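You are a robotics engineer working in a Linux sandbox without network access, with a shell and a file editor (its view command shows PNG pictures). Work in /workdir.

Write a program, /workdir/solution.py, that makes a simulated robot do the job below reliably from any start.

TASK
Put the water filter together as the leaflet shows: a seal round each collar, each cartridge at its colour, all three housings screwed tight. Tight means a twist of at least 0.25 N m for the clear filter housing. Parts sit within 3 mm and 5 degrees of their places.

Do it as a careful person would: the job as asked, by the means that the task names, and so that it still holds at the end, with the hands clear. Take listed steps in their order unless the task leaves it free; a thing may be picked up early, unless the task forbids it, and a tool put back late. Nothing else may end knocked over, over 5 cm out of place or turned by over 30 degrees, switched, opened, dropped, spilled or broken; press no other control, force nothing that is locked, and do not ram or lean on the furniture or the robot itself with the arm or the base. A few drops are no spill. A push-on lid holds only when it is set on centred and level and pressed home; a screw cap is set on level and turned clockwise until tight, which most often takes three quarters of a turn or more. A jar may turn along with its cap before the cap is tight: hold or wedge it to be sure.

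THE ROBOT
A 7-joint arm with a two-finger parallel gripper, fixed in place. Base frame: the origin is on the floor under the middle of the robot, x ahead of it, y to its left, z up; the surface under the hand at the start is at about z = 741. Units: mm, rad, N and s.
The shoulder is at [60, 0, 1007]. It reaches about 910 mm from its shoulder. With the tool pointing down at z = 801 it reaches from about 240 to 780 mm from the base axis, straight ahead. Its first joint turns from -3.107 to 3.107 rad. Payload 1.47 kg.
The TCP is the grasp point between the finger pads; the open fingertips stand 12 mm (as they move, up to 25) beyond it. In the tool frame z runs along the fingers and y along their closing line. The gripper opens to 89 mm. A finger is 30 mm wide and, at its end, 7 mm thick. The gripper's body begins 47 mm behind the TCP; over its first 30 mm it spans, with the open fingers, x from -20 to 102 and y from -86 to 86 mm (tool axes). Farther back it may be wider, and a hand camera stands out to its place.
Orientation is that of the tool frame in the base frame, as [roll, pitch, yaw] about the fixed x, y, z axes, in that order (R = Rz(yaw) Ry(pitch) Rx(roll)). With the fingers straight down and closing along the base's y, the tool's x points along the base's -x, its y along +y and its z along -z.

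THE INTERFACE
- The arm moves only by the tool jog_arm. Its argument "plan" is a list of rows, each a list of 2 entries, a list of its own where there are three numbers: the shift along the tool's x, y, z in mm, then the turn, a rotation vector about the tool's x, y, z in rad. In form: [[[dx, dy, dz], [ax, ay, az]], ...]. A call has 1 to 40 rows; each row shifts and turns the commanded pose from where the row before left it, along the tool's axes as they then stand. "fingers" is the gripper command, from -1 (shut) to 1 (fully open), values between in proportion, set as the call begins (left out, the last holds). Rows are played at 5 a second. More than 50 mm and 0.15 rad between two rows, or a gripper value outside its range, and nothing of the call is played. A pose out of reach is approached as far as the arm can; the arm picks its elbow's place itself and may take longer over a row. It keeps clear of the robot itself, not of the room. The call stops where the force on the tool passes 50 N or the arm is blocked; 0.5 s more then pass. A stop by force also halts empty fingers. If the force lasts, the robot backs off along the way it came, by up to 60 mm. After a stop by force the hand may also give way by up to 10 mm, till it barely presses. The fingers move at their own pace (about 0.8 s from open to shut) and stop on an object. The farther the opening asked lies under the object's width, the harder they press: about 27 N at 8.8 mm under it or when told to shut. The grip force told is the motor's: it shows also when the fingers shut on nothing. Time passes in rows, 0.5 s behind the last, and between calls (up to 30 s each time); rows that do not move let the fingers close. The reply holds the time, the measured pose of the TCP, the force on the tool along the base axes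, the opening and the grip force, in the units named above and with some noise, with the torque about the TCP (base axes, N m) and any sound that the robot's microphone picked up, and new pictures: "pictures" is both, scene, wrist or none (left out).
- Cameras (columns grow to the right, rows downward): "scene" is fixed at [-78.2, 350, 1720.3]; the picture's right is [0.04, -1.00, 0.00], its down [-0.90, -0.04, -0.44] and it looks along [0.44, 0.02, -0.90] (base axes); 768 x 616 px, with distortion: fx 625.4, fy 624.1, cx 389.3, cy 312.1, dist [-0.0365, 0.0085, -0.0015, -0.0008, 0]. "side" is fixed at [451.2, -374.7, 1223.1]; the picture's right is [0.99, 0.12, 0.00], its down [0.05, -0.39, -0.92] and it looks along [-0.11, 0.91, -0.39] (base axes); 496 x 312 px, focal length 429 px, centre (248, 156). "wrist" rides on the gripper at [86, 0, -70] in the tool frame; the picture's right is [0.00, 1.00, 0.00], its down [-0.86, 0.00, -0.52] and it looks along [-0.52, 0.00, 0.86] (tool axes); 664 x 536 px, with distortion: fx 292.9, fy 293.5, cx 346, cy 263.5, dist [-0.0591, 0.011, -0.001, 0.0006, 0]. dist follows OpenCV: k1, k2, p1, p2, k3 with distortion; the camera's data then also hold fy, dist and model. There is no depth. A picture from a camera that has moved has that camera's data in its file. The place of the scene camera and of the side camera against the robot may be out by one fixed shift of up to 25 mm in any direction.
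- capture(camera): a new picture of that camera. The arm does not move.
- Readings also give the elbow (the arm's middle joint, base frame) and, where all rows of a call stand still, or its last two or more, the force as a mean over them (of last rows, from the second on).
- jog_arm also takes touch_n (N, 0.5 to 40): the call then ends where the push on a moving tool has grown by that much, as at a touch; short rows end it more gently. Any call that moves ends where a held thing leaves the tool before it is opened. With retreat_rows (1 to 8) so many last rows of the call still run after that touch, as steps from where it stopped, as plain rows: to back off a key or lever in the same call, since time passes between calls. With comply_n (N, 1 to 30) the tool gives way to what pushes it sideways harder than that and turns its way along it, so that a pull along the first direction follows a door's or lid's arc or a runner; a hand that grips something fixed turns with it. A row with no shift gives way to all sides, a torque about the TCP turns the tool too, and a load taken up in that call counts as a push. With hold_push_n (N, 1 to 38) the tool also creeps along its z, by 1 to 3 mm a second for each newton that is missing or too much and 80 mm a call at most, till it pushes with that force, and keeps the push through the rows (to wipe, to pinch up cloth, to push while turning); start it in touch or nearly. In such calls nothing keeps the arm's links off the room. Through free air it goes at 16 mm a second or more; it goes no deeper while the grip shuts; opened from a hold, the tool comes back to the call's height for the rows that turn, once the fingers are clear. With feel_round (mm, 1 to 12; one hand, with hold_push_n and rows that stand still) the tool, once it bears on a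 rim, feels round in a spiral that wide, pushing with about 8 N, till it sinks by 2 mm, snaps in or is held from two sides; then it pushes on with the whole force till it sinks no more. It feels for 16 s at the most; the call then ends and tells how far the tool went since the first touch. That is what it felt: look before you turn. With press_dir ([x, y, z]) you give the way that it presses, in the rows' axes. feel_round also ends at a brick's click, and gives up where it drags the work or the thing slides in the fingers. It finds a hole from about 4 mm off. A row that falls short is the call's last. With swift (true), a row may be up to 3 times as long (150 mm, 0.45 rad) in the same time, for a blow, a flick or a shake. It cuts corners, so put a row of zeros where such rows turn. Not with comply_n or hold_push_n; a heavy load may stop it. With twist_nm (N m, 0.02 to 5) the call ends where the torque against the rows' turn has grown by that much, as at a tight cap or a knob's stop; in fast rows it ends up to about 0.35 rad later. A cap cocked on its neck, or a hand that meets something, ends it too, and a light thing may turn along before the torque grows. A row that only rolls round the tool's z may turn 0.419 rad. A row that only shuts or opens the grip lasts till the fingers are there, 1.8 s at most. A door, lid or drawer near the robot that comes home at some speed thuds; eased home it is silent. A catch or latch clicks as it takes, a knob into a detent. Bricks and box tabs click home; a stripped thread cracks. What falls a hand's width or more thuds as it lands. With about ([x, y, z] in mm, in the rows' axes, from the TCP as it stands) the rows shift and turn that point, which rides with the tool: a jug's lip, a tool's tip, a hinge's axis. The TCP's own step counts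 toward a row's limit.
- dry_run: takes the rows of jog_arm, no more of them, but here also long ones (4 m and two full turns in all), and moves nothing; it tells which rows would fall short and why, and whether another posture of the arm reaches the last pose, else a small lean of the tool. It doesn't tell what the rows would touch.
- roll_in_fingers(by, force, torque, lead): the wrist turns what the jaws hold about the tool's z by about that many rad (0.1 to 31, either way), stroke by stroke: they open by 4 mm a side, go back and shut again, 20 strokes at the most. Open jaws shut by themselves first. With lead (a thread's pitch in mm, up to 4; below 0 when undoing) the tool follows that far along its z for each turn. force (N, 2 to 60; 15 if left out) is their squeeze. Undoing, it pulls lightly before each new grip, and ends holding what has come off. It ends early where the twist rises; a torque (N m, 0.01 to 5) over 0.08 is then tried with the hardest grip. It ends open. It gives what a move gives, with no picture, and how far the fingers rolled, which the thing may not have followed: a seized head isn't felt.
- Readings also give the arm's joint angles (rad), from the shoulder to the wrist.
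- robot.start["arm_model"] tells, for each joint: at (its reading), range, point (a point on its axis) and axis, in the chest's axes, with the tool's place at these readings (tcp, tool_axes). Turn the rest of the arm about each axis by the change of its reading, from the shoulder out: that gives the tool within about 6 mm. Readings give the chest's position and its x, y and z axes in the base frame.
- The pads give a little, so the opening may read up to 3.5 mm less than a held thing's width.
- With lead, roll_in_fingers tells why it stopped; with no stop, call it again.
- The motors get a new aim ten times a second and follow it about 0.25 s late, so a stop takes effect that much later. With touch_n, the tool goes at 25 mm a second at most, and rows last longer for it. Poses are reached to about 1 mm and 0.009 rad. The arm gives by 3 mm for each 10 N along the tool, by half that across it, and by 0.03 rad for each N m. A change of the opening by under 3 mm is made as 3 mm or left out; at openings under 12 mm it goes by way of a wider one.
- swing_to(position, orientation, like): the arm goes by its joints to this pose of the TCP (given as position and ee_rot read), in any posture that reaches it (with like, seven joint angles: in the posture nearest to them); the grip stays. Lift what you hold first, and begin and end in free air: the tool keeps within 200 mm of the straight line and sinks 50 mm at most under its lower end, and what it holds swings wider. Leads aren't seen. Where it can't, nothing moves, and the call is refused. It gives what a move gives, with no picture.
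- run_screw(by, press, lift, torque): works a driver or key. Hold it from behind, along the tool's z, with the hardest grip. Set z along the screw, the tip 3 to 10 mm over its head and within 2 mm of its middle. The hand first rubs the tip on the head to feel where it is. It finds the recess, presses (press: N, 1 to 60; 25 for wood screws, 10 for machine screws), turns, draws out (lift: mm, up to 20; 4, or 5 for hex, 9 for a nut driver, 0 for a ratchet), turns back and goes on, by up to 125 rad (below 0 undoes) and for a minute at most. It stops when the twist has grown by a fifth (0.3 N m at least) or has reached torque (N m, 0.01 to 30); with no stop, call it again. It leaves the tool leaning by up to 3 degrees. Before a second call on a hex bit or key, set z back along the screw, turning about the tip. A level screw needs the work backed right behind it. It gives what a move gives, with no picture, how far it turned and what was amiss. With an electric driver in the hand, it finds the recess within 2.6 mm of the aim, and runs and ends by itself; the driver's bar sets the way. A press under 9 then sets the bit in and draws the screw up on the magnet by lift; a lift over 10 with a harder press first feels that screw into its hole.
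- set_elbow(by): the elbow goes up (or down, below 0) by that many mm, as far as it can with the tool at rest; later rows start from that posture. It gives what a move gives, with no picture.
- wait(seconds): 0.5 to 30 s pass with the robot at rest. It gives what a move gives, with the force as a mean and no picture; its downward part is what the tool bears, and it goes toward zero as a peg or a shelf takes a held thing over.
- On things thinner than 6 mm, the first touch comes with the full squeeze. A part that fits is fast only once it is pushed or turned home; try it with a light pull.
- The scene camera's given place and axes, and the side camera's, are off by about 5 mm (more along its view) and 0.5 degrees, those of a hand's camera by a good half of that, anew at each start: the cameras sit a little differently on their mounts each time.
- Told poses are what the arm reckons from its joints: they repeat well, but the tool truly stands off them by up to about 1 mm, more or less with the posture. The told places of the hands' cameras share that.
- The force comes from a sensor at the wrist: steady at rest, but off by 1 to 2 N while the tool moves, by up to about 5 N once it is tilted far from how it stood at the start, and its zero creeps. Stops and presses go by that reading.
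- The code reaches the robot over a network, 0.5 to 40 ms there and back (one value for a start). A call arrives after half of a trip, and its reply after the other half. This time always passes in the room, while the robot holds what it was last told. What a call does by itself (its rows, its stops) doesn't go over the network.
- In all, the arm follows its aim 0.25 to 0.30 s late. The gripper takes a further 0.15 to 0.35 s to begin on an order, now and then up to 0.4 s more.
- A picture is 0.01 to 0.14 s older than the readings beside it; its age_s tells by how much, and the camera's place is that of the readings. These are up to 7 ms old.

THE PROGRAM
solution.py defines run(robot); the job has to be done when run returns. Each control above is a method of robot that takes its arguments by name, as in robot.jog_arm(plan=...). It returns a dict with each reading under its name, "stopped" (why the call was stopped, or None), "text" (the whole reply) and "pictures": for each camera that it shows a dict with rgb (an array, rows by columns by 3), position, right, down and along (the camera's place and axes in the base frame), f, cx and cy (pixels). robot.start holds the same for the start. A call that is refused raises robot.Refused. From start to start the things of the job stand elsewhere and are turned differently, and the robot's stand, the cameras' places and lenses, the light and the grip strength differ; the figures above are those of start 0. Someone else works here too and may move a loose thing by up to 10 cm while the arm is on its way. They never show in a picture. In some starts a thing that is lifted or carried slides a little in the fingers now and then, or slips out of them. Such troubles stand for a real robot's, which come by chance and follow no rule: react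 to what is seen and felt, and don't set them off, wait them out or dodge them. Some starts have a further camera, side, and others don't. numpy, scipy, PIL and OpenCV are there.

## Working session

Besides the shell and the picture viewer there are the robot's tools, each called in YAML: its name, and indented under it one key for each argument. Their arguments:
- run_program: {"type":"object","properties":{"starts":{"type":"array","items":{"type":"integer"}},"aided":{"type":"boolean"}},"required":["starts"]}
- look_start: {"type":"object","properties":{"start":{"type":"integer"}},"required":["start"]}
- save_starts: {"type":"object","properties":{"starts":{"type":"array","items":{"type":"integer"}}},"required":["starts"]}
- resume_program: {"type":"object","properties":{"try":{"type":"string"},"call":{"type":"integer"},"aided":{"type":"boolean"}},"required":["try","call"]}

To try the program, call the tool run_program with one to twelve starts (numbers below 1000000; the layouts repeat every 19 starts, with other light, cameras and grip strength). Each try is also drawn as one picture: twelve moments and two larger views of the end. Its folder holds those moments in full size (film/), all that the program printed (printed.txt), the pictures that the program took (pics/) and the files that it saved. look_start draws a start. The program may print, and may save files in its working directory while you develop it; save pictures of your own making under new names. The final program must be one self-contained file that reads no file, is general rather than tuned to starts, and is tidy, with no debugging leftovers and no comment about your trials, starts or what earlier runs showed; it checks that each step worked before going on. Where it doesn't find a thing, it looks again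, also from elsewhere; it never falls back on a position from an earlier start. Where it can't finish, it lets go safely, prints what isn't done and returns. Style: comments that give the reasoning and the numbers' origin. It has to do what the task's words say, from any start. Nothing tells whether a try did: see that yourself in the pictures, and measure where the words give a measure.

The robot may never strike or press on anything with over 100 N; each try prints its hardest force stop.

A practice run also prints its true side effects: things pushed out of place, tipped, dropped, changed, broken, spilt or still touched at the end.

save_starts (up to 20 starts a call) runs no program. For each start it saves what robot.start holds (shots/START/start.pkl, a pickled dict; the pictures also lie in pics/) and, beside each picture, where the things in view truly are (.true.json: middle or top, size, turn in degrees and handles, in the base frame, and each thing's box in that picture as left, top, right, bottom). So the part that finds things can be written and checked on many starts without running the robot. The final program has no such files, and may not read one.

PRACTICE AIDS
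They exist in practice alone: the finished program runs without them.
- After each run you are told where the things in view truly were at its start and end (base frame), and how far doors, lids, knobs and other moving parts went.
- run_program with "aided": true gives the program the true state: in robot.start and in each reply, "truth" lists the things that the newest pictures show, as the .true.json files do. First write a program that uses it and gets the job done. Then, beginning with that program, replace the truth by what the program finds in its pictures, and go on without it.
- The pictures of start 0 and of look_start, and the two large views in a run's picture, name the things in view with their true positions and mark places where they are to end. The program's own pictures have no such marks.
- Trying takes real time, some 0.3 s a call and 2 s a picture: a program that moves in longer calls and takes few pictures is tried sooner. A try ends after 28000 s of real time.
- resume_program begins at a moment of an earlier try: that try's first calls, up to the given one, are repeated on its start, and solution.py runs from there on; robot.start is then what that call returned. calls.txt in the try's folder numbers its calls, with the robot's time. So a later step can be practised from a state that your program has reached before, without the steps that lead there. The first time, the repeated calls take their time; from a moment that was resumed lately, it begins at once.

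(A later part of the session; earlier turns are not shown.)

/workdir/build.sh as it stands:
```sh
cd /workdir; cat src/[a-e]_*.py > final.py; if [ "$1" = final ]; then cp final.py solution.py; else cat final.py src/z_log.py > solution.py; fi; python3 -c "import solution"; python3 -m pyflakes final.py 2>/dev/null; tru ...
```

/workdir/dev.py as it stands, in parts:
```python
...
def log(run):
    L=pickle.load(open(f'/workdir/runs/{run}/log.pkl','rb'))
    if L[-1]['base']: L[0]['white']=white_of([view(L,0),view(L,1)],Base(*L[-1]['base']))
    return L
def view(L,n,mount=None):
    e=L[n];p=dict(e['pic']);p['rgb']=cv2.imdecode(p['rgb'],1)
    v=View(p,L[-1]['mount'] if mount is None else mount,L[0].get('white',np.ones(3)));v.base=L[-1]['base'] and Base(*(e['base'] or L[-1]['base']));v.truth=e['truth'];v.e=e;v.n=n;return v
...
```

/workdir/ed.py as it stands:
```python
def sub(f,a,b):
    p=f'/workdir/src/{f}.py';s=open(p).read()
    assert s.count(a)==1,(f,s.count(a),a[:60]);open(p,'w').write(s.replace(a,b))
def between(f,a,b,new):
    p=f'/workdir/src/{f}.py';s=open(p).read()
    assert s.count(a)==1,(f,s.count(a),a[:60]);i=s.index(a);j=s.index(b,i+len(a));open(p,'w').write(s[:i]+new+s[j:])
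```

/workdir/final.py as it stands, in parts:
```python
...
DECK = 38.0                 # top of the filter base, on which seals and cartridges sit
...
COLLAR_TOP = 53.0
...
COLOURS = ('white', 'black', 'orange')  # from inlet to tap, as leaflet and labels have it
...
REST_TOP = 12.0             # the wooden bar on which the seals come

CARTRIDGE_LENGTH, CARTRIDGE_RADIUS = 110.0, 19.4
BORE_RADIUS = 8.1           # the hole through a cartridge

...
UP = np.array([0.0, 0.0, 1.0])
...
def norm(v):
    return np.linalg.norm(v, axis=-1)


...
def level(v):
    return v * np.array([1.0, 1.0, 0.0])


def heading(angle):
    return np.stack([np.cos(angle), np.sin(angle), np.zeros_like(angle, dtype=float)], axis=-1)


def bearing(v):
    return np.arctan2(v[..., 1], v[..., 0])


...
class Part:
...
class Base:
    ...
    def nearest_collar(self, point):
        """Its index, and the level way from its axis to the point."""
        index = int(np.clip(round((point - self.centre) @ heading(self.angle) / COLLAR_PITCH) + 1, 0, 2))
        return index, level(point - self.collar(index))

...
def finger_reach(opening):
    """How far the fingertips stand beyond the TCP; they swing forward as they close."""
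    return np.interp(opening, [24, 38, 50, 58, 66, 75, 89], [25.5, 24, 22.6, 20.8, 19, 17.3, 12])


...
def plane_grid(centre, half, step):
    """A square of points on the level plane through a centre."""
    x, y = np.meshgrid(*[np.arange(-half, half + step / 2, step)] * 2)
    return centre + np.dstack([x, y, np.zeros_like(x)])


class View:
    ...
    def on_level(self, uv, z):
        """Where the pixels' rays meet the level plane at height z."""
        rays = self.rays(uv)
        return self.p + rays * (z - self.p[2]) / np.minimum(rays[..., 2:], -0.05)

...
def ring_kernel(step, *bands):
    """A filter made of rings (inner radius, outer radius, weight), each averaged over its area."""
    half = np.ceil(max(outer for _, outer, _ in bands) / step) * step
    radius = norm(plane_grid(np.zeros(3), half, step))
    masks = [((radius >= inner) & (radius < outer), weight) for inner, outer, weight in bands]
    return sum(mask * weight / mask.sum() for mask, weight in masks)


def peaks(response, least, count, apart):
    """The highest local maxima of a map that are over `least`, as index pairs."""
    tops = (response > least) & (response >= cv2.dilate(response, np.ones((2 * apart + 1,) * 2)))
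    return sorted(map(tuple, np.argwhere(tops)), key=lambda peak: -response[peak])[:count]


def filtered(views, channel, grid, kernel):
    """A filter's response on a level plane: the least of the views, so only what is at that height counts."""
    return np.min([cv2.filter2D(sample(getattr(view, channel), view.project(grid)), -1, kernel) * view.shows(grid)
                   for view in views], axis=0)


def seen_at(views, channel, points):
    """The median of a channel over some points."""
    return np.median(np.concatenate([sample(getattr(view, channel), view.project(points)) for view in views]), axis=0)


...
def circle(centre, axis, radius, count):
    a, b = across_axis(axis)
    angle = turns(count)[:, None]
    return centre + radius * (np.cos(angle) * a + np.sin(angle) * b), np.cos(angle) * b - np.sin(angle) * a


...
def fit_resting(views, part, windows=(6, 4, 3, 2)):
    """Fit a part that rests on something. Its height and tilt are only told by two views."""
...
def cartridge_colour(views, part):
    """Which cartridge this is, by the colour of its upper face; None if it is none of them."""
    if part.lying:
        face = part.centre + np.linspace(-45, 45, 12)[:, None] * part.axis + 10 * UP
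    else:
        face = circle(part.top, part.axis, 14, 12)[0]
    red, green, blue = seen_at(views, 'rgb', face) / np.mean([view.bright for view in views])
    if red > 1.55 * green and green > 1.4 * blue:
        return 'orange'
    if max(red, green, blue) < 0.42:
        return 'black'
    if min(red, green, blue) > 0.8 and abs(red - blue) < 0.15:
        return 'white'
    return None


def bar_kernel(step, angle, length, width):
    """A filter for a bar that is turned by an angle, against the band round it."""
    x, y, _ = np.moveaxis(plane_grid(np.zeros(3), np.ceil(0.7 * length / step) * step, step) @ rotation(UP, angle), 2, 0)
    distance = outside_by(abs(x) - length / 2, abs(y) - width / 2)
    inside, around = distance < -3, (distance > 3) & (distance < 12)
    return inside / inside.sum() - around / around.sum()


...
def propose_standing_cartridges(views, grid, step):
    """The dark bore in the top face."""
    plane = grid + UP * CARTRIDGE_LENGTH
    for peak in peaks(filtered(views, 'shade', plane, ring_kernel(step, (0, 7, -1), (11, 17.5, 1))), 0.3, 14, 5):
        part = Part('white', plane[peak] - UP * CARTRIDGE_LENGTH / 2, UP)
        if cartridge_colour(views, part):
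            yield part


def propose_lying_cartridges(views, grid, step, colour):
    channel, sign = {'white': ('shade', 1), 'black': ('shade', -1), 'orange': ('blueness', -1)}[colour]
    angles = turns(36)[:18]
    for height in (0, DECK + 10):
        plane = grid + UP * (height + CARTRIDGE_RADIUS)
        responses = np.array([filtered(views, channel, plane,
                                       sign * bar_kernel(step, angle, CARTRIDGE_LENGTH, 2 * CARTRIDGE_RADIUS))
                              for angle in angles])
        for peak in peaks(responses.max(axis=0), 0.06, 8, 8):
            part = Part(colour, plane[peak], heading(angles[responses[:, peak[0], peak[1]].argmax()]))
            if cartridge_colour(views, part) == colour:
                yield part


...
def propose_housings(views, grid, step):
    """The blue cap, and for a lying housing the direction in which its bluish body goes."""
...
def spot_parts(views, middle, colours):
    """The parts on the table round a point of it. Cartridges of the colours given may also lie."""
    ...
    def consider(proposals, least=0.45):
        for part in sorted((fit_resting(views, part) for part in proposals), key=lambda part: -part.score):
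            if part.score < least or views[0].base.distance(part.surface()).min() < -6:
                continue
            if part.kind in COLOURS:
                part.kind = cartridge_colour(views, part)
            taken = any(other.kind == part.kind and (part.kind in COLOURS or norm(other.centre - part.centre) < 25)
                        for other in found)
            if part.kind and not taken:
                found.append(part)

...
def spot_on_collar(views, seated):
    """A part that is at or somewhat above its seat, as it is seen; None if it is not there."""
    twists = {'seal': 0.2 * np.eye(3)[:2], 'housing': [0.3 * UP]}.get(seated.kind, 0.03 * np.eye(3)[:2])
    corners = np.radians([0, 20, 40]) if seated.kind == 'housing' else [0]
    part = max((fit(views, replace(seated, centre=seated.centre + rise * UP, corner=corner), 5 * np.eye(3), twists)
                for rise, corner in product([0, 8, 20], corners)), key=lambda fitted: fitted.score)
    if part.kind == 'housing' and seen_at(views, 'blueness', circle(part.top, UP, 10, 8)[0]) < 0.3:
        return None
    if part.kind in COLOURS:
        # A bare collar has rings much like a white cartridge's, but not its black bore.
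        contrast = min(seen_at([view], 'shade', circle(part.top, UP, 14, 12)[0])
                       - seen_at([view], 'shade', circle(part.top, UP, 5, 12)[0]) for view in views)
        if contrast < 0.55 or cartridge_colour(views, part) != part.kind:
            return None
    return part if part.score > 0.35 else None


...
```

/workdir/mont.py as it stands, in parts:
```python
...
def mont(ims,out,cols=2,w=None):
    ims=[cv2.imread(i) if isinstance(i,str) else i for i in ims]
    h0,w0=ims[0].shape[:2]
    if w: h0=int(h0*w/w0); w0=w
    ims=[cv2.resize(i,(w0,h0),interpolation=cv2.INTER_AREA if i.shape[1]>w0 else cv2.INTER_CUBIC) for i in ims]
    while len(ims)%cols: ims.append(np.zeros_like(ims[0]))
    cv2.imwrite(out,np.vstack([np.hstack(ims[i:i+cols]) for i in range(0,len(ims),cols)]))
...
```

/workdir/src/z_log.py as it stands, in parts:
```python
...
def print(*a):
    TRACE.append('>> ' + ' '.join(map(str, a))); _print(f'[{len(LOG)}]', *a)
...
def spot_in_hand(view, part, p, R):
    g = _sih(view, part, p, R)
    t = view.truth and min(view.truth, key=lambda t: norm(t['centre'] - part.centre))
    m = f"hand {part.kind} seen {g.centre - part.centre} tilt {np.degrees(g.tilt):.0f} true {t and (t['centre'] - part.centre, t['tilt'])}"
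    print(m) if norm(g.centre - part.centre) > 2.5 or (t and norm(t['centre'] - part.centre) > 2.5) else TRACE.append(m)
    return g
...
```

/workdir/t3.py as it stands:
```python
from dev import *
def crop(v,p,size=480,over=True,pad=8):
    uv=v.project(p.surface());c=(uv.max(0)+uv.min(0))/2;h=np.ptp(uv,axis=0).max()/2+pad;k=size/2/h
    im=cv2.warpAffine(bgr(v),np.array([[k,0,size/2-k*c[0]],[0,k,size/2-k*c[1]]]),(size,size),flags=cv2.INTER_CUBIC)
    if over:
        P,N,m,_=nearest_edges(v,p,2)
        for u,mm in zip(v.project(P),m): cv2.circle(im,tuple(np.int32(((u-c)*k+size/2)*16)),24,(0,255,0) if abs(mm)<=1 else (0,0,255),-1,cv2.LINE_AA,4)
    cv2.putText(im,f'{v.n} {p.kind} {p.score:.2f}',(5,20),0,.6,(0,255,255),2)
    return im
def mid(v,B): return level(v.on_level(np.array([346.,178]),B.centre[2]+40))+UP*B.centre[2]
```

View /workdir/v/a.png

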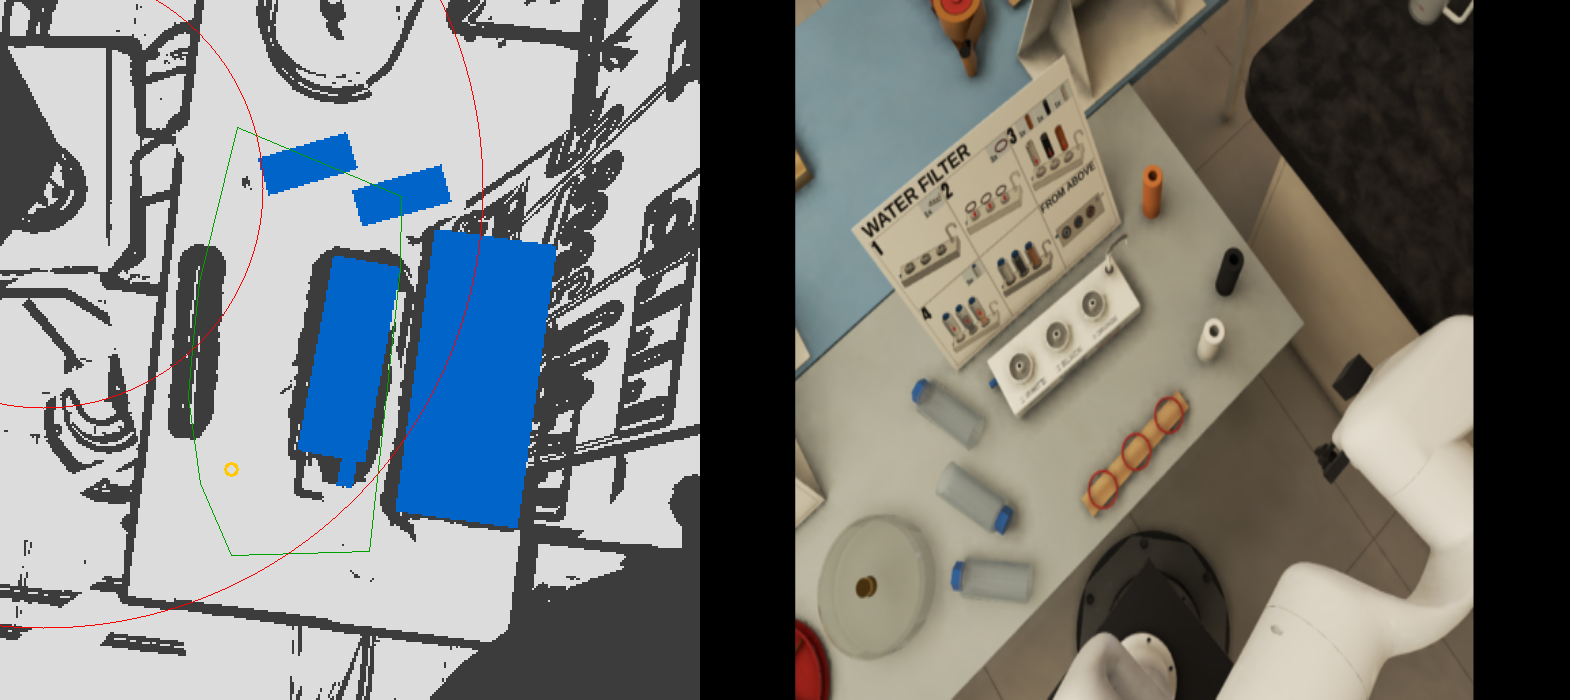

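```bash
cd /workdir && cat > e5.py <<'E'
from ed import *
sub('d_parts','''    if red > 1.55 * green and green > 1.4 * blue:
''','''    if blue < 0.42 * red and blue < 0.7 * green:    # the wooden rest has half as much blue as red
''')
sub('b_arm','[25.5, 24, 22.6, 20.8, 19, 17.3, 12]','[25.5, 24, 22.6, 21.3, 19.8, 17.4, 12]')
between('d_parts','''    plane = grid + UP * CARTRIDGE_LENGTH
''','''def propose_lying_cartridges''','''    kernel = ring_kernel(step, (0, 7, -1), (11, 17.5, 1))
    for height in STANDING_HEIGHTS:
        plane = grid + UP * (height + CARTRIDGE_LENGTH)
        for peak in peaks(filtered(views, 'shade', plane, kernel), 0.3, 14, 5):
            part = Part('white', plane[peak] - UP * CARTRIDGE_LENGTH / 2, UP)
            if cartridge_colour(views, part) and bore_contrast(views, part) > 0.55:
                yield part


''')
between('d_parts','''    if part.kind in COLOURS:
        # A bare collar has rings''','''    return part if part.score > 0.35''','''    if part.kind in COLOURS and (bore_contrast(views, part) < 0.55 or cartridge_colour(views, part) != part.kind):
        return None
''')
sub('d_parts','''def bar_kernel(''','''def bore_contrast(views, part):
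    """How much darker a standing cartridge's bore is than its face; a bare collar's well is not."""
    return min(seen_at([view], 'shade', circle(part.top, UP, 14, 12)[0])
               - seen_at([view], 'shade', circle(part.top, UP, 5, 12)[0]) for view in views)


def bar_kernel(''')
sub('a_head','''
CARTRIDGE_LENGTH, CARTRIDGE_RADIUS''','''STANDING_HEIGHTS = (0.0, REST_TOP, DECK, COLLAR_TOP)    # on which a part that slipped may come to stand

CARTRIDGE_LENGTH, CARTRIDGE_RADIUS''')
sub('z_log',"norm(t['centre'] - part.centre) > 2.5","norm(t['centre'] - part.centre) > 4")
E
python3 e5.py && bash build.sh && cat > t16.py <<'E'
# regression of spot_parts on logged look_at pairs: misses and false finds
from t3 import *
from multiprocessing import Pool
def kind(t): return 'seal' if 'ring' in t['name'] else 'housing' if 'housing' in t['name'] else t['name'].split()[0] if 'cartridge' in t['name'] else None
def one(run):
    L=log(run);out=[];n=0;T=[];cnt=0
    while n<len(L)-1:
        if 'look_at' in L[n]['by'] and 'look_at' in L[n+1]['by']:
            vs=[view(L,n),view(L,n+1)];B=vs[0].base
            m=level(sum(v.on_level(v.middle+[0,-v.focal[1]*np.tan(np.radians(16.2))],B.centre[2]+40) for v in vs)/2)+UP*B.centre[2]
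            tr=[t for t in vs[1].truth if kind(t)]
            t0=time.time();F=spot_parts(vs,m,[kind(t) for t in tr if kind(t) in COLOURS and t['tilt']>8]);T.append(time.time()-t0)
            for p in F:
                t=min([t for t in tr if kind(t)==p.kind],key=lambda t:norm(t['centre']-p.centre),default=None);d=norm(t['centre']-p.centre) if t else 999
                if d>6 and norm(B.nearest_collar(p.centre)[1])>5: out.append(f'{n} false {p.kind} {p.centre.round()} tilt {np.degrees(p.tilt):.0f} d{d:.0f} s{p.score:.2f} r{norm(level(p.centre-m)):.0f}')
            for t in tr:
                c=np.array(t['centre'])
                if norm(level(c-m))<150 and norm(B.nearest_collar(c)[1])>3:
                    cnt+=1
                    if not any(p.kind==kind(t) and norm(c-p.centre)<6 for p in F): out.append(f'{n} MISS {kind(t)} {c} tilt {t["tilt"]}')
            n+=2
            if n>110: break
        else: n+=1
    return f'{run} {cnt} parts, {np.mean(T):.1f}s: '+'; '.join(out)
if __name__=='__main__':
    cv2.setNumThreads(1)
    for r in Pool(os.cpu_count()).imap(one,sys.argv[1:]): print(r)
E
nproc; OMP_NUM_THREADS=1 python3 t16.py 020_start0 022_start2 022_start8 032_start1 032_start4 032_start5 032_start7 032_start13
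```

```text
2
020_start0 27 parts, 0.8s: 29 false housing [ 55. 484. 775.] tilt 89 d6 s0.49 r207; 35 false housing [425. 582. 778.] tilt 87 d303 s0.51 r307
022_start2 24 parts, 0.7s: 9 MISS housing [193. 603. 775.] tilt 90; 11 false seal [311. 379. 754.] tilt 1 d7 s1.00 r219; 11 false seal [387. 339. 753.] tilt 2 d8 s1.00 r301; 17 false housing [ 70. 599. 764.] tilt 87 d22 s0.49 r245; 29 false housing [189. 608. 768.] tilt 90 d9 s0.51 r333; 58 MISS housing [193. 603. 775.] tilt 90
022_start8 24 parts, 0.7s: 11 false housing [515. 699. 763.] tilt 89 d49 s0.50 r278; 21 false housing [314. 576. 754.] tilt 87 d11 s0.56 r316; 27 false housing [308. 580. 751.] tilt 88 d18 s0.48 r237; 54 false housing [313. 575. 756.] tilt 90 d10 s0.48 r173
032_start1 32 parts, 0.6s: 9 MISS housing [275. 387. 772.] tilt 90; 11 false seal [458.  28. 755.] tilt 1 d8 s1.00 r313; 11 MISS housing [275. 387. 772.] tilt 90; 21 false housing [191. 313. 778.] tilt 89 d7 s0.77 r194
032_start4 30 parts, 0.7s: 23 false housing [108. 547. 763.] tilt 88 d18 s0.69 r295
032_start5 34 parts, 0.7s: 23 false housing [ 81. 496. 757.] tilt 81 d20 s0.61 r339; 83 false housing [229. 600. 757.] tilt 87 d18 s0.49 r227; 107 MISS housing [213. 603. 764.] tilt 90
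032_start7 30 parts, 0.7s: 11 false seal [ 278. -313.  744.] tilt 1 d6 s1.00 r355; 17 false housing [362. 109. 755.] tilt 88 d22 s0.56 r261; 23 false housing [361. 112. 753.] tilt 82 d24 s0.50 r345; 82 MISS housing [597. -13. 763.] tilt 90; 85 MISS housing [597. -13. 763.] tilt 90
032_start13 29 parts, 0.7s: 9 false housing [526. 696. 775.] tilt 89 d15 s0.62 r151; 9 MISS housing [512. 690. 778.] tilt 90
```

```bash
cd /workdir && cat > t17.py <<'E'
from t3 import *
ims=[]
for run,n,c in [('022_start2',58,[193,603]),('032_start1',9,[275,387]),('032_start5',107,[213,603]),('032_start7',82,[597,-13]),('032_start7',85,[597,-13]),('032_start13',9,[512,690])]:
    L=log(run);vs=[view(L,n),view(L,n+1)];B=vs[0].base
    t=min([t for v in vs for t in v.truth],key=lambda t:norm(np.array(t['centre'][:2])-c));C=np.array(t['centre'])
    P=[p for p in propose_housings(vs,plane_grid(level(C)+UP*B.centre[2],400,2.5),2.5)]
    print(run,n,t['yaw'],[(round(norm(p.centre-C)),round(norm((f:=fit_resting(vs,p)).centre-C)),round(float(f.score),2),round(float(np.degrees(bearing(p.axis))))) for p in P])
    p=min(P,key=lambda p:norm(p.centre-C)) if P else None
    p=fit_resting(vs,p) if p and norm(p.centre-C)<100 else Part('housing',C,heading(0.))
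    ims+=[crop(v,p,pad=12) for v in vs]
mont(ims,'v/a.png',4,380)
E
python3 t17.py
```

```text
022_start2 58 -88.0 [(101, 99, 0.63, 0), (58, 59, 0.18, -30)]
032_start1 9 -30.0 [(38, 38, 0.17, -144), (231, 232, 0.59, -102), (54, 53, 0.3, 18)]
032_start5 107 -12.0 [(290, 295, 0.13, 0), (138, 142, 0.62, -156), (2, 4, 0.69, -12), (163, 161, 0.36, 114), (51, 49, 0.2, -54)]
032_start7 82 14.0 [(194, 191, 0.29, 0), (154, 151, 0.88, -162), (157, 158, 0.29, 78)]
032_start7 85 14.0 [(139, 138, 0.68, 0), (185, 179, 0.48, 0), (157, 159, 0.26, 78), (116, 115, 0.25, 168), (256, 252, 0.18, -114)]
032_start13 9 19.0 [(271, 267, 0.8, -36), (9, 14, 0.61, 18), (245, 242, 0.22, -12)]
```

View /workdir/v/a.png

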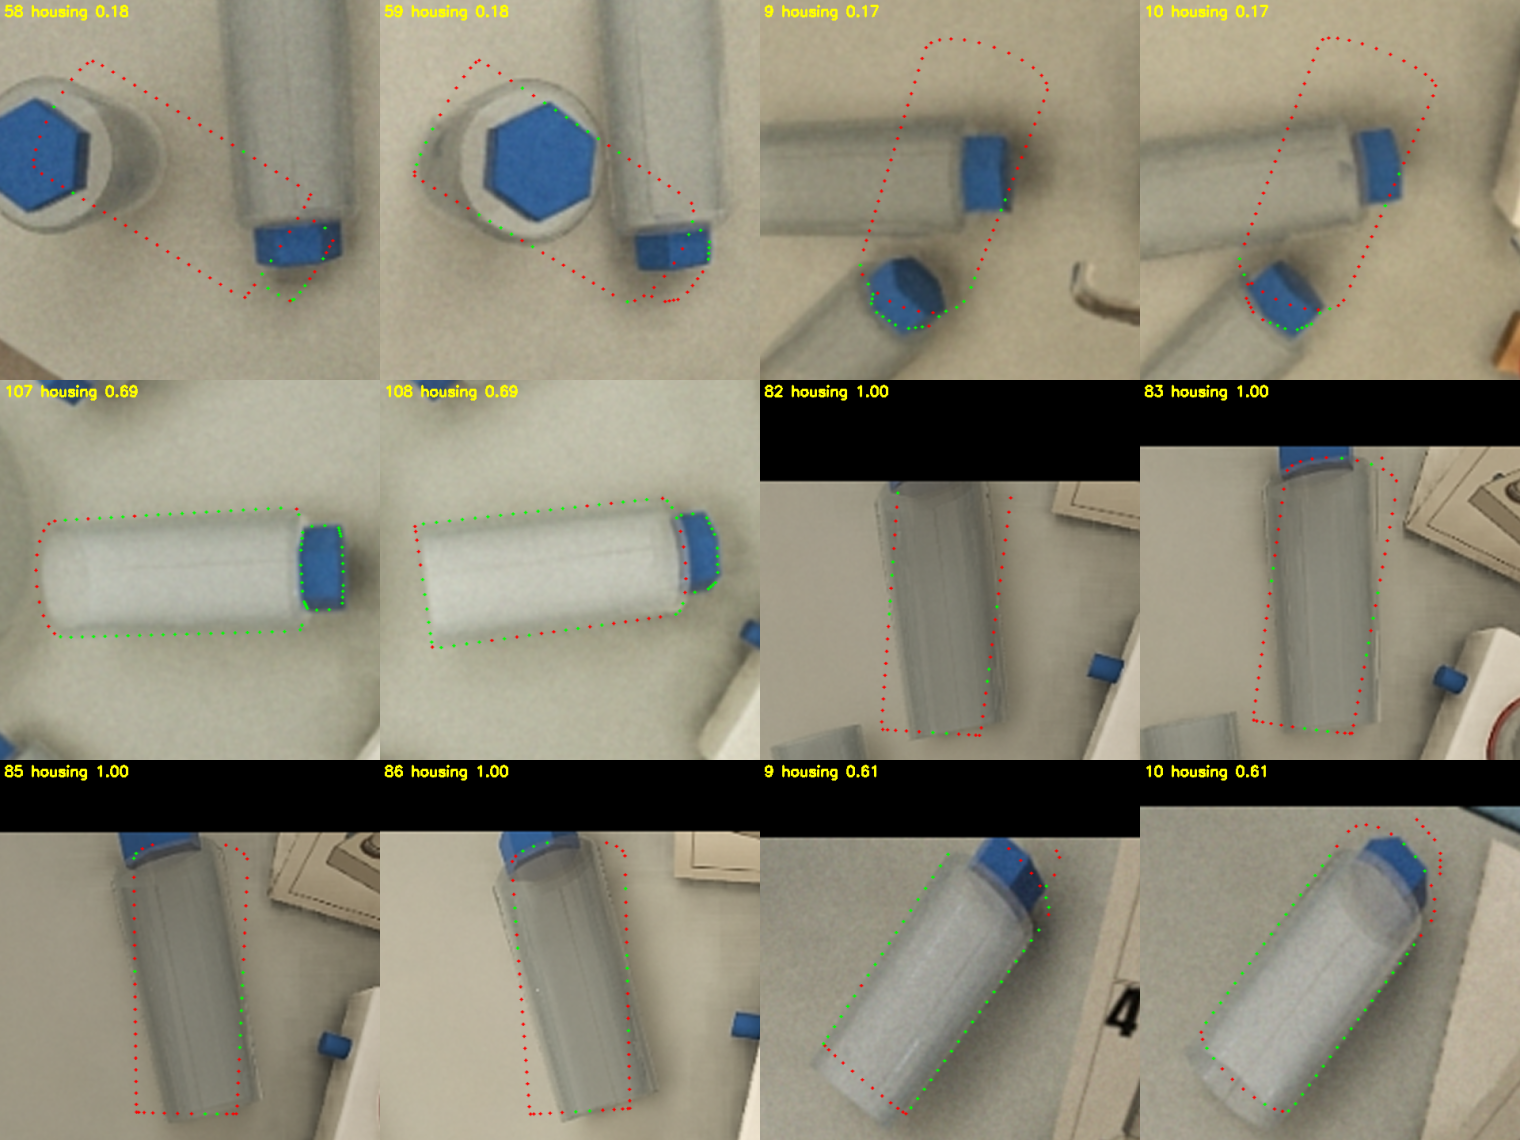

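```bash
cd /workdir && wc -l src/*.py && cat src/a_head.py src/b_arm.py
```

```text
  248 src/a_head.py
  313 src/b_arm.py
  203 src/c_view.py
  380 src/d_parts.py
  664 src/e_job.py
   96 src/z_log.py
 1904 total
"""Put the water filter together: three seals, then three cartridges, then three housings.

The hand camera finds everything. The three spigots of the filter base serve as its
calibration target, which also gives the height of the table. Each part is looked for afresh
before it is taken, and each collar is looked at again after a part has gone onto it.

Units are mm, rad, N and N m. Positions are in the robot's base frame unless said otherwise.
"""
from collections import Counter
from contextlib import suppress
from dataclasses import dataclass, replace
from itertools import product

import cv2
import numpy as np
from scipy.optimize import least_squares
from scipy.spatial import ConvexHull
from scipy.spatial.transform import Rotation

# ---------------------------------------------------------------------------------------------
# The kit, as measured. Heights count from the table.
# ---------------------------------------------------------------------------------------------
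TABLE_GUESS = 741.0         # from the robot's description; only starts the search for the base
DECK = 38.0                 # top of the filter base, on which seals and cartridges sit
DECK_ENDS = (-134.0, 164.0)  # inlet end and tap end, from the middle collar
DECK_HALF_WIDTH = 51.5
COLLAR_PITCH = 85.0
COLLAR_RADIUS = 23.5
COLLAR_TOP = 53.0
SPIGOT_TOP = 60.0
TAP_TOP = 126.0
COLOURS = ('white', 'black', 'orange')  # from inlet to tap, as leaflet and labels have it

SEAL_RADIUS = 27.0          # to the middle of its cord
SEAL_CORD = 4.0
REST_TOP = 12.0             # the wooden bar on which the seals come
STANDING_HEIGHTS = (0.0, REST_TOP, DECK, COLLAR_TOP)    # on which a part that slipped may come to stand

CARTRIDGE_LENGTH, CARTRIDGE_RADIUS = 110.0, 19.4
BORE_RADIUS = 8.1           # the hole through a cartridge

HOUSING_LENGTH, HOUSING_RADIUS = 139.0, 29.0
CAP_HEIGHT = 16.0           # the blue hexagon on top of a housing
CAP_FLATS = 34.8
CAP_RADIUS = CAP_FLATS / np.sqrt(3)
THREAD_START = 50.0         # height of a housing's mouth when it is set on the collar
THREAD_END = DECK + SEAL_CORD  # and when it has been screwed down onto its seal

LEAFLET_WIDTH, LEAFLET_DEPTH, LEAFLET_TOP = 420.0, 193.0, 265.0
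LEAFLET_LEAN = np.radians(30)

UP = np.array([0.0, 0.0, 1.0])


class Trouble(Exception):
    """A step did not go as planned; the caller looks again and tries anew."""


# ---------------------------------------------------------------------------------------------
# Geometry. All helpers take single values as well as arrays of them.
# ---------------------------------------------------------------------------------------------
def norm(v):
    return np.linalg.norm(v, axis=-1)


def unit(v):
    return v / np.maximum(norm(v), 1e-9)[..., None]


def dot(a, b):
    return np.sum(a * b, axis=-1)


def level(v):
    return v * np.array([1.0, 1.0, 0.0])


def heading(angle):
    return np.stack([np.cos(angle), np.sin(angle), np.zeros_like(angle, dtype=float)], axis=-1)


def bearing(v):
    return np.arctan2(v[..., 1], v[..., 0])


def wrap(angle, period=2 * np.pi):
    return (angle + period / 2) % period - period / 2


def turns(count):
    """So many angles, evenly spread round the circle."""
    return np.arange(count) * 2 * np.pi / count


def rotation(axis, angle=1.0):
    return Rotation.from_rotvec(axis * np.asarray(angle)[..., None]).as_matrix()


def rotvec(R):
    return Rotation.from_matrix(R).as_rotvec()


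def shortest_turn(a, b):
    """The least rotation that takes direction a to direction b."""
    axis = np.cross(a, b)
    return rotation(unit(axis), np.arctan2(norm(axis), dot(a, b)))


def pointing_down(angle):
    """Tool axes with the fingers straight down and the camera's side (x) at this bearing."""
    x = heading(angle)
    return np.stack([x, np.cross(-UP, x), np.broadcast_to(-UP, x.shape)], axis=-1)


def across_axis(axis):
    """Two directions square to an axis and to each other; the first of them is level."""
    first = np.cross(UP, axis)
    first = unit(np.where(norm(first)[..., None] < 1e-6, [1.0, 0.0, 0.0], first))
    return first, np.cross(axis, first)


def combinations(*choices):
    """Every combination of the choices, as one array for each of them."""
    return np.array(list(product(*choices)), dtype=float).T


def outside_by(*excess):
    """Signed distance to a convex body, from how far a point lies beyond each of its faces."""
    excess = np.stack(excess, axis=-1)
    return norm(np.maximum(excess, 0)) + np.minimum(excess.max(axis=-1), 0)


# ---------------------------------------------------------------------------------------------
# The things on the table. Each tells its distance from given points, for the planner.
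# ---------------------------------------------------------------------------------------------
def name_of(kind):
    return f'{kind} cartridge' if kind in COLOURS else kind


@dataclass(eq=False)
class Part:
    kind: str               # 'seal', 'housing', the colour of a cartridge, or the base's 'deck'
    centre: np.ndarray
    axis: np.ndarray        # towards the end that is to be on top
    corner: float = 0.0     # how it is turned about that axis; for a housing, where a corner points
    score: float = 1.0      # how well the pictures bore it out

    @property
    def name(self):
        return name_of(self.kind)

    @property
    def radius(self):
        return {'seal': SEAL_RADIUS + SEAL_CORD / 2, 'housing': HOUSING_RADIUS}.get(self.kind, CARTRIDGE_RADIUS)

    @property
    def length(self):
        return {'seal': SEAL_CORD, 'housing': HOUSING_LENGTH}.get(self.kind, CARTRIDGE_LENGTH)

    @property
    def top(self):
        return self.centre + self.axis * self.length / 2

    @property
    def foot(self):
        return self.centre - self.axis * self.length / 2

    @property
    def lying(self):
        return abs(self.axis[2]) < 0.5

    @property
    def tilt(self):
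        return np.arccos(min(1.0, abs(self.axis[2])))

    def moved(self, p, R):
        """The part, given in a frame at p with axes R, in the frame above."""
        corner = R @ ([np.cos(self.corner), np.sin(self.corner)] @ np.array(across_axis(self.axis)))
        return replace(self, centre=p + R @ self.centre, axis=R @ self.axis,
                       corner=bearing(across_axis(R @ self.axis) @ corner))

    def seen_from(self, p, R):
        return self.moved(-R.T @ p, R.T)

    def surface(self):
        a, b = across_axis(self.axis)
        angle, height = combinations(turns(10), np.linspace(-0.5, 0.5, 5) * self.length)[..., None]
        return self.centre + height * self.axis + self.radius * (np.cos(angle) * a + np.sin(angle) * b)

    def distance(self, points):
        offset = points - self.centre
        along = offset @ self.axis
        return outside_by(abs(along) - self.length / 2,
                          norm(offset - along[..., None] * self.axis) - self.radius)


@dataclass(eq=False)
class Base:
    centre: np.ndarray      # on the table, under the middle collar
    angle: float            # bearing from the inlet to the tap

    @property
    def axes(self):
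        return rotation(UP, self.angle)

    def collar(self, index, height=0.0):
        return self.centre + heading(self.angle) * (index - 1) * COLLAR_PITCH + UP * height

    def nearest_collar(self, point):
        """Its index, and the level way from its axis to the point."""
        index = int(np.clip(round((point - self.centre) @ heading(self.angle) / COLLAR_PITCH) + 1, 0, 2))
        return index, level(point - self.collar(index))

    def seated(self, index, kind):
        """A part as it is to sit on a collar."""
        part = Part(kind, self.collar(index, THREAD_END if kind == 'housing' else DECK), UP)
        return replace(part, centre=part.top)

    def distance(self, points):
        x, y, z = np.moveaxis((points - self.centre) @ self.axes, -1, 0)
        deck = outside_by(DECK_ENDS[0] - x, x - DECK_ENDS[1], abs(y) - DECK_HALF_WIDTH, z - DECK)
        # The tap rises 146 mm along and 28 mm across, and arcs out to 198 mm.
        tap = outside_by(abs(x - 170) - 35, abs(y - 28) - 12, z - TAP_TOP)
        off_axis = np.hypot(np.minimum(abs(x), abs(abs(x) - COLLAR_PITCH)), y)
        collars = outside_by(off_axis - COLLAR_RADIUS, z - COLLAR_TOP)
        spigots = outside_by(off_axis - BORE_RADIUS, z - SPIGOT_TOP)
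        return np.min([deck, tap, collars, spigots], axis=0)


@dataclass(eq=False)
class Leaflet:
    foot: np.ndarray        # middle of its front edge on the table
    angle: float            # bearing in which it leans back

    def distance(self, points):
        x, y, z = np.moveaxis((points - self.foot) @ rotation(UP, self.angle), -1, 0)
        return outside_by(z * np.sin(LEAFLET_LEAN) - x * np.cos(LEAFLET_LEAN), x - LEAFLET_DEPTH,
                          abs(y) - LEAFLET_WIDTH / 2, z - LEAFLET_TOP) - 4    # it is found to about 4 mm


@dataclass(eq=False)
class Table:
    z: float

    def distance(self, points):
        return points[..., 2] - self.z


# ---------------------------------------------------------------------------------------------
# The arm
# ---------------------------------------------------------------------------------------------
FULL_OPENING = 89.0
STILL = [[0, 0, 0], [0, 0, 0]]


def finger_reach(opening):
    """How far the fingertips stand beyond the TCP; they swing forward as they close."""
    return np.interp(opening, [24, 38, 50, 58, 66, 75, 89], [25.5, 24, 22.6, 21.3, 19.8, 17.4, 12])


def hand_points(opening):
    """Points on fingers, gripper body and camera, in the tool frame."""
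    points = []
    # A finger is 30 mm wide; it is 7 mm thick at its end and swells towards the knuckle.
    for (back, thick), x, side in product([(0, 7), (12, 9), (24, 13), (36, 20), (48, 32), (60, 41)],
                                          [-15, 0, 15], [-1, 1]):
        points += [[x, side * (opening / 2 + y), finger_reach(opening) - back] for y in (0, thick)]
    points += product([-20, 0, 20], [-40, -20, 0, 20, 40], [-47])
    points += product([-38, 0, 38], [-55, -28, 0, 28, 55], [-77, -110])
    camera = [(102, -58), (84, -69), (66, -80), (116, -80), (80, -104), (58, -110)]
    points += [[x, y, z] for (x, z), y in product(camera, [-22, 0, 22])]
    return np.array(points, dtype=float)


class Kinematics:
    """The arm's model from robot.start, worked for many postures at once."""

    LEVER = 300.0           # mm that weigh as much as one radian

    def __init__(self, start):
        model = start['arm_model']
        chest, axes = np.array(start['chest position']), np.array(start['chest axes'])
        self.at = np.array(model['at'])
        self.low, self.high = np.array(model['range']).T
        self.points = np.array(model['point']) @ axes + chest
        self.axes = unit(np.array(model['axis']) @ axes)
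        self.tcp = np.array(model['tcp']) @ axes + chest
        self.tool = (np.array(model['tool_axes']) @ axes).T
        self.shoulder = self.points[0]

    def forward(self, q):
        """TCP, tool axes, and a point and the axis of each joint."""
        steps = rotation((self.axes * (q - self.at)[..., None]).reshape(-1, 3)).reshape(-1, 7, 3, 3)
        R, shift = np.tile(np.eye(3), (len(q), 1, 1)), np.zeros((len(q), 3))
        points, axes = np.empty((2, len(q), 7, 3))
        for j in range(7):
            points[:, j], axes[:, j] = R @ self.points[j] + shift, R @ self.axes[j]
            R = R @ steps[:, j]
            shift = points[:, j] - R @ self.points[j]
        return R @ self.tcp + shift, R @ self.tool, points, axes

    def step(self, q, p, R, elbow_up=False):
        """One damped least-squares step towards the poses, and the error before it in mm."""
        tcp, tool, points, axes = self.forward(q)
        error = np.hstack([(p - tcp) / self.LEVER, rotvec(R @ tool.transpose(0, 2, 1))])
        effect = np.concatenate([np.cross(axes, tcp[:, None] - points) / self.LEVER, axes], axis=2)
        if elbow_up:
            effect[:, 2] = 0
        normal = effect.transpose(0, 2, 1) @ effect + 3e-4 * np.eye(6)
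        change = (effect @ np.linalg.solve(normal, error[..., None]))[..., 0]
        return q + change / np.maximum(1, abs(change).max(axis=1) / 0.5)[:, None], norm(error) * self.LEVER

    def solve(self, p, R):
        """Postures with the elbow up for these poses, and how awkward each is (inf: no good)."""
        q = np.tile([0.0, 0.3, 0.0, 1.7, 0.0, 1.1, 0.0], (len(p), 1))
        q[:, 0] = bearing(p - 150 * R[:, :, 2] - self.shoulder)
        tool = self.forward(q)[1]
        tool = shortest_turn(tool[:, :, 2], R[:, :, 2]) @ tool
        q[:, 6] = np.arctan2(dot(R[:, :, 0], tool[:, :, 1]), dot(R[:, :, 0], tool[:, :, 0]))
        for _ in range(16):
            q, error = self.step(q, p, R, elbow_up=True)
        q[:, 6] = wrap(q[:, 6])
        slack = self.slack(q)
        return q, np.where((error < 1) & (slack.min(axis=1) > 0), np.exp(-slack / 0.25).sum(axis=1), np.inf)

    def slack(self, q):
        """Room (rad) to the joints' ends and to the three postures in which the arm locks up:
        elbow straight, wrist straight, and wrist over the shoulder."""
        ends = np.minimum(q - self.low, self.high - q).min(axis=1)
        wrist = norm(level(self.forward(q)[2][:, 5] - self.shoulder))
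        return np.column_stack([ends - 0.2, q[:, 3] - 0.55, q[:, 5] - 0.35, (wrist - 190) / self.LEVER])

    def follow(self, q, poses):
        """The postures along a path as jog_arm takes it, by the least joint motion; None if it can't."""
        q, postures = q[None], []
        for p, R in poses:
            before = q
            for _ in range(3):
                q, error = self.step(q, p, R)
            if error[0] > 1 or abs(q - before).max() > 0.4 or np.any((q < self.low + 0.06) | (q > self.high - 0.06)):
                return None
            postures.append(q[0])
        return np.array(postures)


def part_way(start, end, share):
    return start[0] + (end[0] - start[0]) * share, rotation(rotvec(end[1] @ start[1].T), share) @ start[1]


def line(start, end, step=40.0, turn=0.12):
    """Poses at even steps from one pose (left out) to another."""
    count = np.ceil(max(1, norm(end[0] - start[0]) / step, norm(rotvec(end[1] @ start[1].T)) / turn))
    return [part_way(start, end, share) for share in np.arange(1, count + 1) / count]


class Arm:
    """Moves the tool by poses in the base frame and keeps it, and what it holds, off known things."""

    def __init__(self, robot):
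        self.robot = robot
        self.kinematics = Kinematics(robot.start)
        self.held = None        # the Part in the fingers, in the tool frame
        self.least_width = 0.0  # the opening under which that part must be gone
        self.lost = None        # a part that left the fingers, where it did so
        self.read(robot.start)
        self.aim = self.pose    # the commanded pose, from which the rows of jog_arm count

    def read(self, reply):
        self.reply = reply
        self.p = np.array(reply['position'], dtype=float)
        self.R = Rotation.from_euler('xyz', reply['ee_rot']).as_matrix()
        self.q = np.array(reply['joint angles'])
        self.opening = reply['grip_width']

    @property
    def pose(self):
        return self.p, self.R

    def outward(self, point):
        return unit(level(point - self.kinematics.shoulder))

    def jog(self, rows, **options):
        self.read(self.robot.jog_arm(plan=rows, **options))
        return self.reply['stopped']

    def check_hold(self):
        if self.held and self.opening < self.least_width:
            self.lost, self.held, self.aim = self.held.moved(*self.pose), None, self.pose
            raise Trouble(f'the {self.lost.name} left the fingers')

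    def play(self, poses, **options):
        """Go through the poses. Returns whether something stopped the arm."""
        for first in range(0, len(poses), 40):
            rows = []
            for p, R in poses[first:first + 40]:
                back = self.aim[1].T
                rows.append([(back @ (p - self.aim[0])).tolist(), rotvec(back @ R).tolist()])
                self.aim = (p, R)
            stopped = self.jog(rows, **options)
            # Poses are reached to about 1 mm and 0.01 rad; far more means that a row fell short.
            short = norm(self.p - self.aim[0]) > 5 or norm(rotvec(self.R.T @ self.aim[1])) > 0.05
            if stopped or short:
                self.aim = self.pose
            self.check_hold()
            if stopped:
                return True
            if short:
                raise Trouble('the arm fell short of its aim')
        return False

    def move(self, p, R=None, step=20.0):
        """A straight move through free air."""
        if self.play(line(self.aim, (p, self.aim[1] if R is None else R), step)):
            raise Trouble(f'the arm was stopped: {self.reply["stopped"]}')

    def feel(self, p, R=None, force=4.0, step=4.0):
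        """A slow straight move that ends at a touch. Returns whether it touched."""
        return self.play(line(self.aim, (p, self.aim[1] if R is None else R), step), touch_n=force)

    def back_off(self, way):
        """Draw the fingers back along themselves, but not so far that the elbow goes straight."""
        poses = line(self.aim, (self.aim[0] - way * self.aim[1][:, 2], self.aim[1]), step=5)
        while poses and ((postures := self.kinematics.follow(self.q, poses)) is None or postures[-1, 3] < 0.45):
            poses.pop()
        self.play(poses, touch_n=10)

    def trim(self, point, target):
        """Bring a point of the tool frame onto a target, as nearly as the servos allow."""
        for _ in range(3):
            error = target - (self.p + self.R @ point)
            if norm(level(error)) < 0.5 and abs(error[2]) < 2:
                break
            self.move(self.aim[0] + error * (1.0 if norm(error) > 2 else 0.7))

    def set_opening(self, opening):
        self.jog([STILL] * 2, fingers=float(np.clip(2 * opening / FULL_OPENING - 1, -1, 1)))

    def take(self, part, width, tolerance):
        """Shut the fingers on a part and check by the opening that it is between them."""
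        self.set_opening(0)
        if abs(self.opening - width) > tolerance:
            raise Trouble(f'the fingers shut to {self.opening} mm on the {part.name}, not to {width} mm')
        self.held, self.least_width = part.seen_from(*self.pose), width - tolerance

    def release(self, opening):
        self.held = None
        self.set_opening(opening)

    # Planning ---------------------------------------------------------------------------------
    def gaps(self, p, R, q, opening, things, held=None):
        """Least distance from hand, wrist and held part to each thing: poses by things."""
        local = hand_points(opening)
        if held:
            local = np.vstack([local, held.surface()])
        joints = self.kinematics.forward(q)[2]
        # Flange, wrist and forearm are taken as balls of 60 mm radius.
        balls = np.stack([joints[:, 6], joints[:, 6] - 90 * R[:, :, 2], joints[:, 5],
                          0.7 * joints[:, 5] + 0.3 * joints[:, 3]], axis=1)
        points = p[:, None] + local @ R.transpose(0, 2, 1)
        return np.column_stack([np.minimum(thing.distance(points).min(axis=1),
                                           thing.distance(balls).min(axis=1) - 60) for thing in things])

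    def rank(self, stations, cost, opening, things):
        """Order the ways of doing something, best first, leaving out those that can't be done.

        Each station is a pair of arrays, positions and tool axes, with one entry for each way.
        """
        cost = np.array(cost, dtype=float)
        for p, R in stations:
            ways = np.flatnonzero(np.isfinite(cost))
            if len(ways):
                q, awkward = self.kinematics.solve(p[ways], R[ways])
                gaps = self.gaps(p[ways], R[ways], q, opening, things)
                crowded = np.where(gaps.min(axis=1) > 0.5, 4 * np.exp(-np.maximum(gaps, 0) / 10).sum(axis=1), np.inf)
                cost[ways] += awkward / len(stations) + crowded
        return [way for way in np.argsort(cost) if np.isfinite(cost[way])]

    def climb(self, pose, height, radius):
        """Poses from this one up to a height: straight up at first, then drawn in to a radius from the shoulder."""
        p, R = pose
        inward = -self.outward(p) * max(0, norm(level(p - self.kinematics.shoulder)) - radius)
        count = int(1 + (height - p[2] + 2 * norm(inward)) / 25)
        return [(p + (height - p[2]) * share * UP + inward * share ** 3, R) for share in np.linspace(0, 1, count + 1)]

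    def routes(self, goal):
        """Paths to a pose: the direct one, then ever higher ones."""
        kinematics, tried = self.kinematics, set()
        # A load is carried gently, and a nearly straight elbow has to turn far for a small step.
        step = 10 if self.q[3] < 0.55 else 22 if self.held else 40
        for rise, radius in product([-np.inf, 0, 50, 100, 150, 220, 300], [np.inf, 620, 520, 420]):
            up, down = (self.climb(end, max(end[0][2], max(self.aim[0][2], goal[0][2]) + rise), radius)
                        for end in (self.aim, goal))
            if (*up[-1][0], *down[-1][0]) in tried:
                continue
            tried.add((*up[-1][0], *down[-1][0]))
            postures = kinematics.follow(self.q, up)
            last, awkward = kinematics.solve(down[-1][0][None], down[-1][1][None])
            if postures is None or np.isinf(awkward[0]):
                continue
            # The tool turns as it does when the joints go evenly from one posture to the other.
            # That way round, the last joint never has to pass its end stop.
            first, shift = postures[-1], down[-1][0] - up[-1][0]
            count = int(max(2, norm(shift) / step, abs(last - first).max() / 0.1))
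            shares = np.arange(1, count)[:, None] / count
            tools = kinematics.forward(first + shares * (last - first))[1]
            path = [self.aim]
            for pose in [*up, *zip(up[-1][0] + shares * shift, tools), *down[::-1]]:
                if not (np.allclose(pose[0], path[-1][0]) and np.allclose(pose[1], path[-1][1])):
                    path += line(path[-1], pose, 48, 0.14)
            yield path

    def travel(self, goal, things, then=(), margin=25.0):
        """Go to a pose by a clear path from which the poses in `then` can be reached as well.

        Returns False, without having moved, if there is none.
        """
        onward = [goal]
        for pose in then:
            onward += line(onward[-1], pose)
        for path in self.routes(goal):
            postures = self.kinematics.follow(self.q, path + onward)
            if postures is None:
                continue
            p, R = (np.array(column) for column in zip(*path))
            gaps = self.gaps(p, R, postures[:len(path)], self.opening, things, self.held)
            # Near its ends, the path may come about as close to a thing as those ends are.
            near = [0.7 * gaps[end] - 1 + 0.15 * norm(level(p - p[end]))[:, None] for end in (0, -1)]
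            if np.all(gaps > np.minimum(margin, np.minimum(*near) + np.minimum(gaps[0], 0))):
                if self.play(path[1:]):
                    raise Trouble(f'the arm was stopped: {self.reply["stopped"]}')
                # Rows are relative, so small errors add up; in free air the reading puts that right.
                self.aim = part_way(self.aim, self.pose, 0.5)
                return True
        return False

    def go_best(self, stations, cost, opening, things, passed=()):
        """Travel to the first station of the best way, and return that way's number (None: no way).

        The things in `passed` are kept clear of on the journey only: the hand is to work on them.
        """
        ways = self.rank(stations, cost, opening, things)
        # The best few are much alike, so a spread of the others is tried as well.
        for margin, way in product([25, 8], ways[:6] + ways[6::1 + len(ways) // 12]):
            poses = [(p[way], R[way]) for p, R in stations]
            if self.travel(poses[0], [*things, *passed], poses[1:], margin):
                return way
        return None

    def raise_elbow(self):
        """Jogging lets the elbow wander sideways; swing it back up. The tool must be in free air."""
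        q, awkward = self.kinematics.solve(self.aim[0][None], self.aim[1][None])
        if abs(self.q[2]) < 0.65 or np.isinf(awkward[0]):
            return
        try:
            self.read(self.robot.swing_to(position=self.aim[0].tolist(), like=q[0].tolist(),
                                          orientation=Rotation.from_matrix(self.aim[1]).as_euler('xyz').tolist()))
        except self.robot.Refused:
            return
        self.aim = self.pose
```

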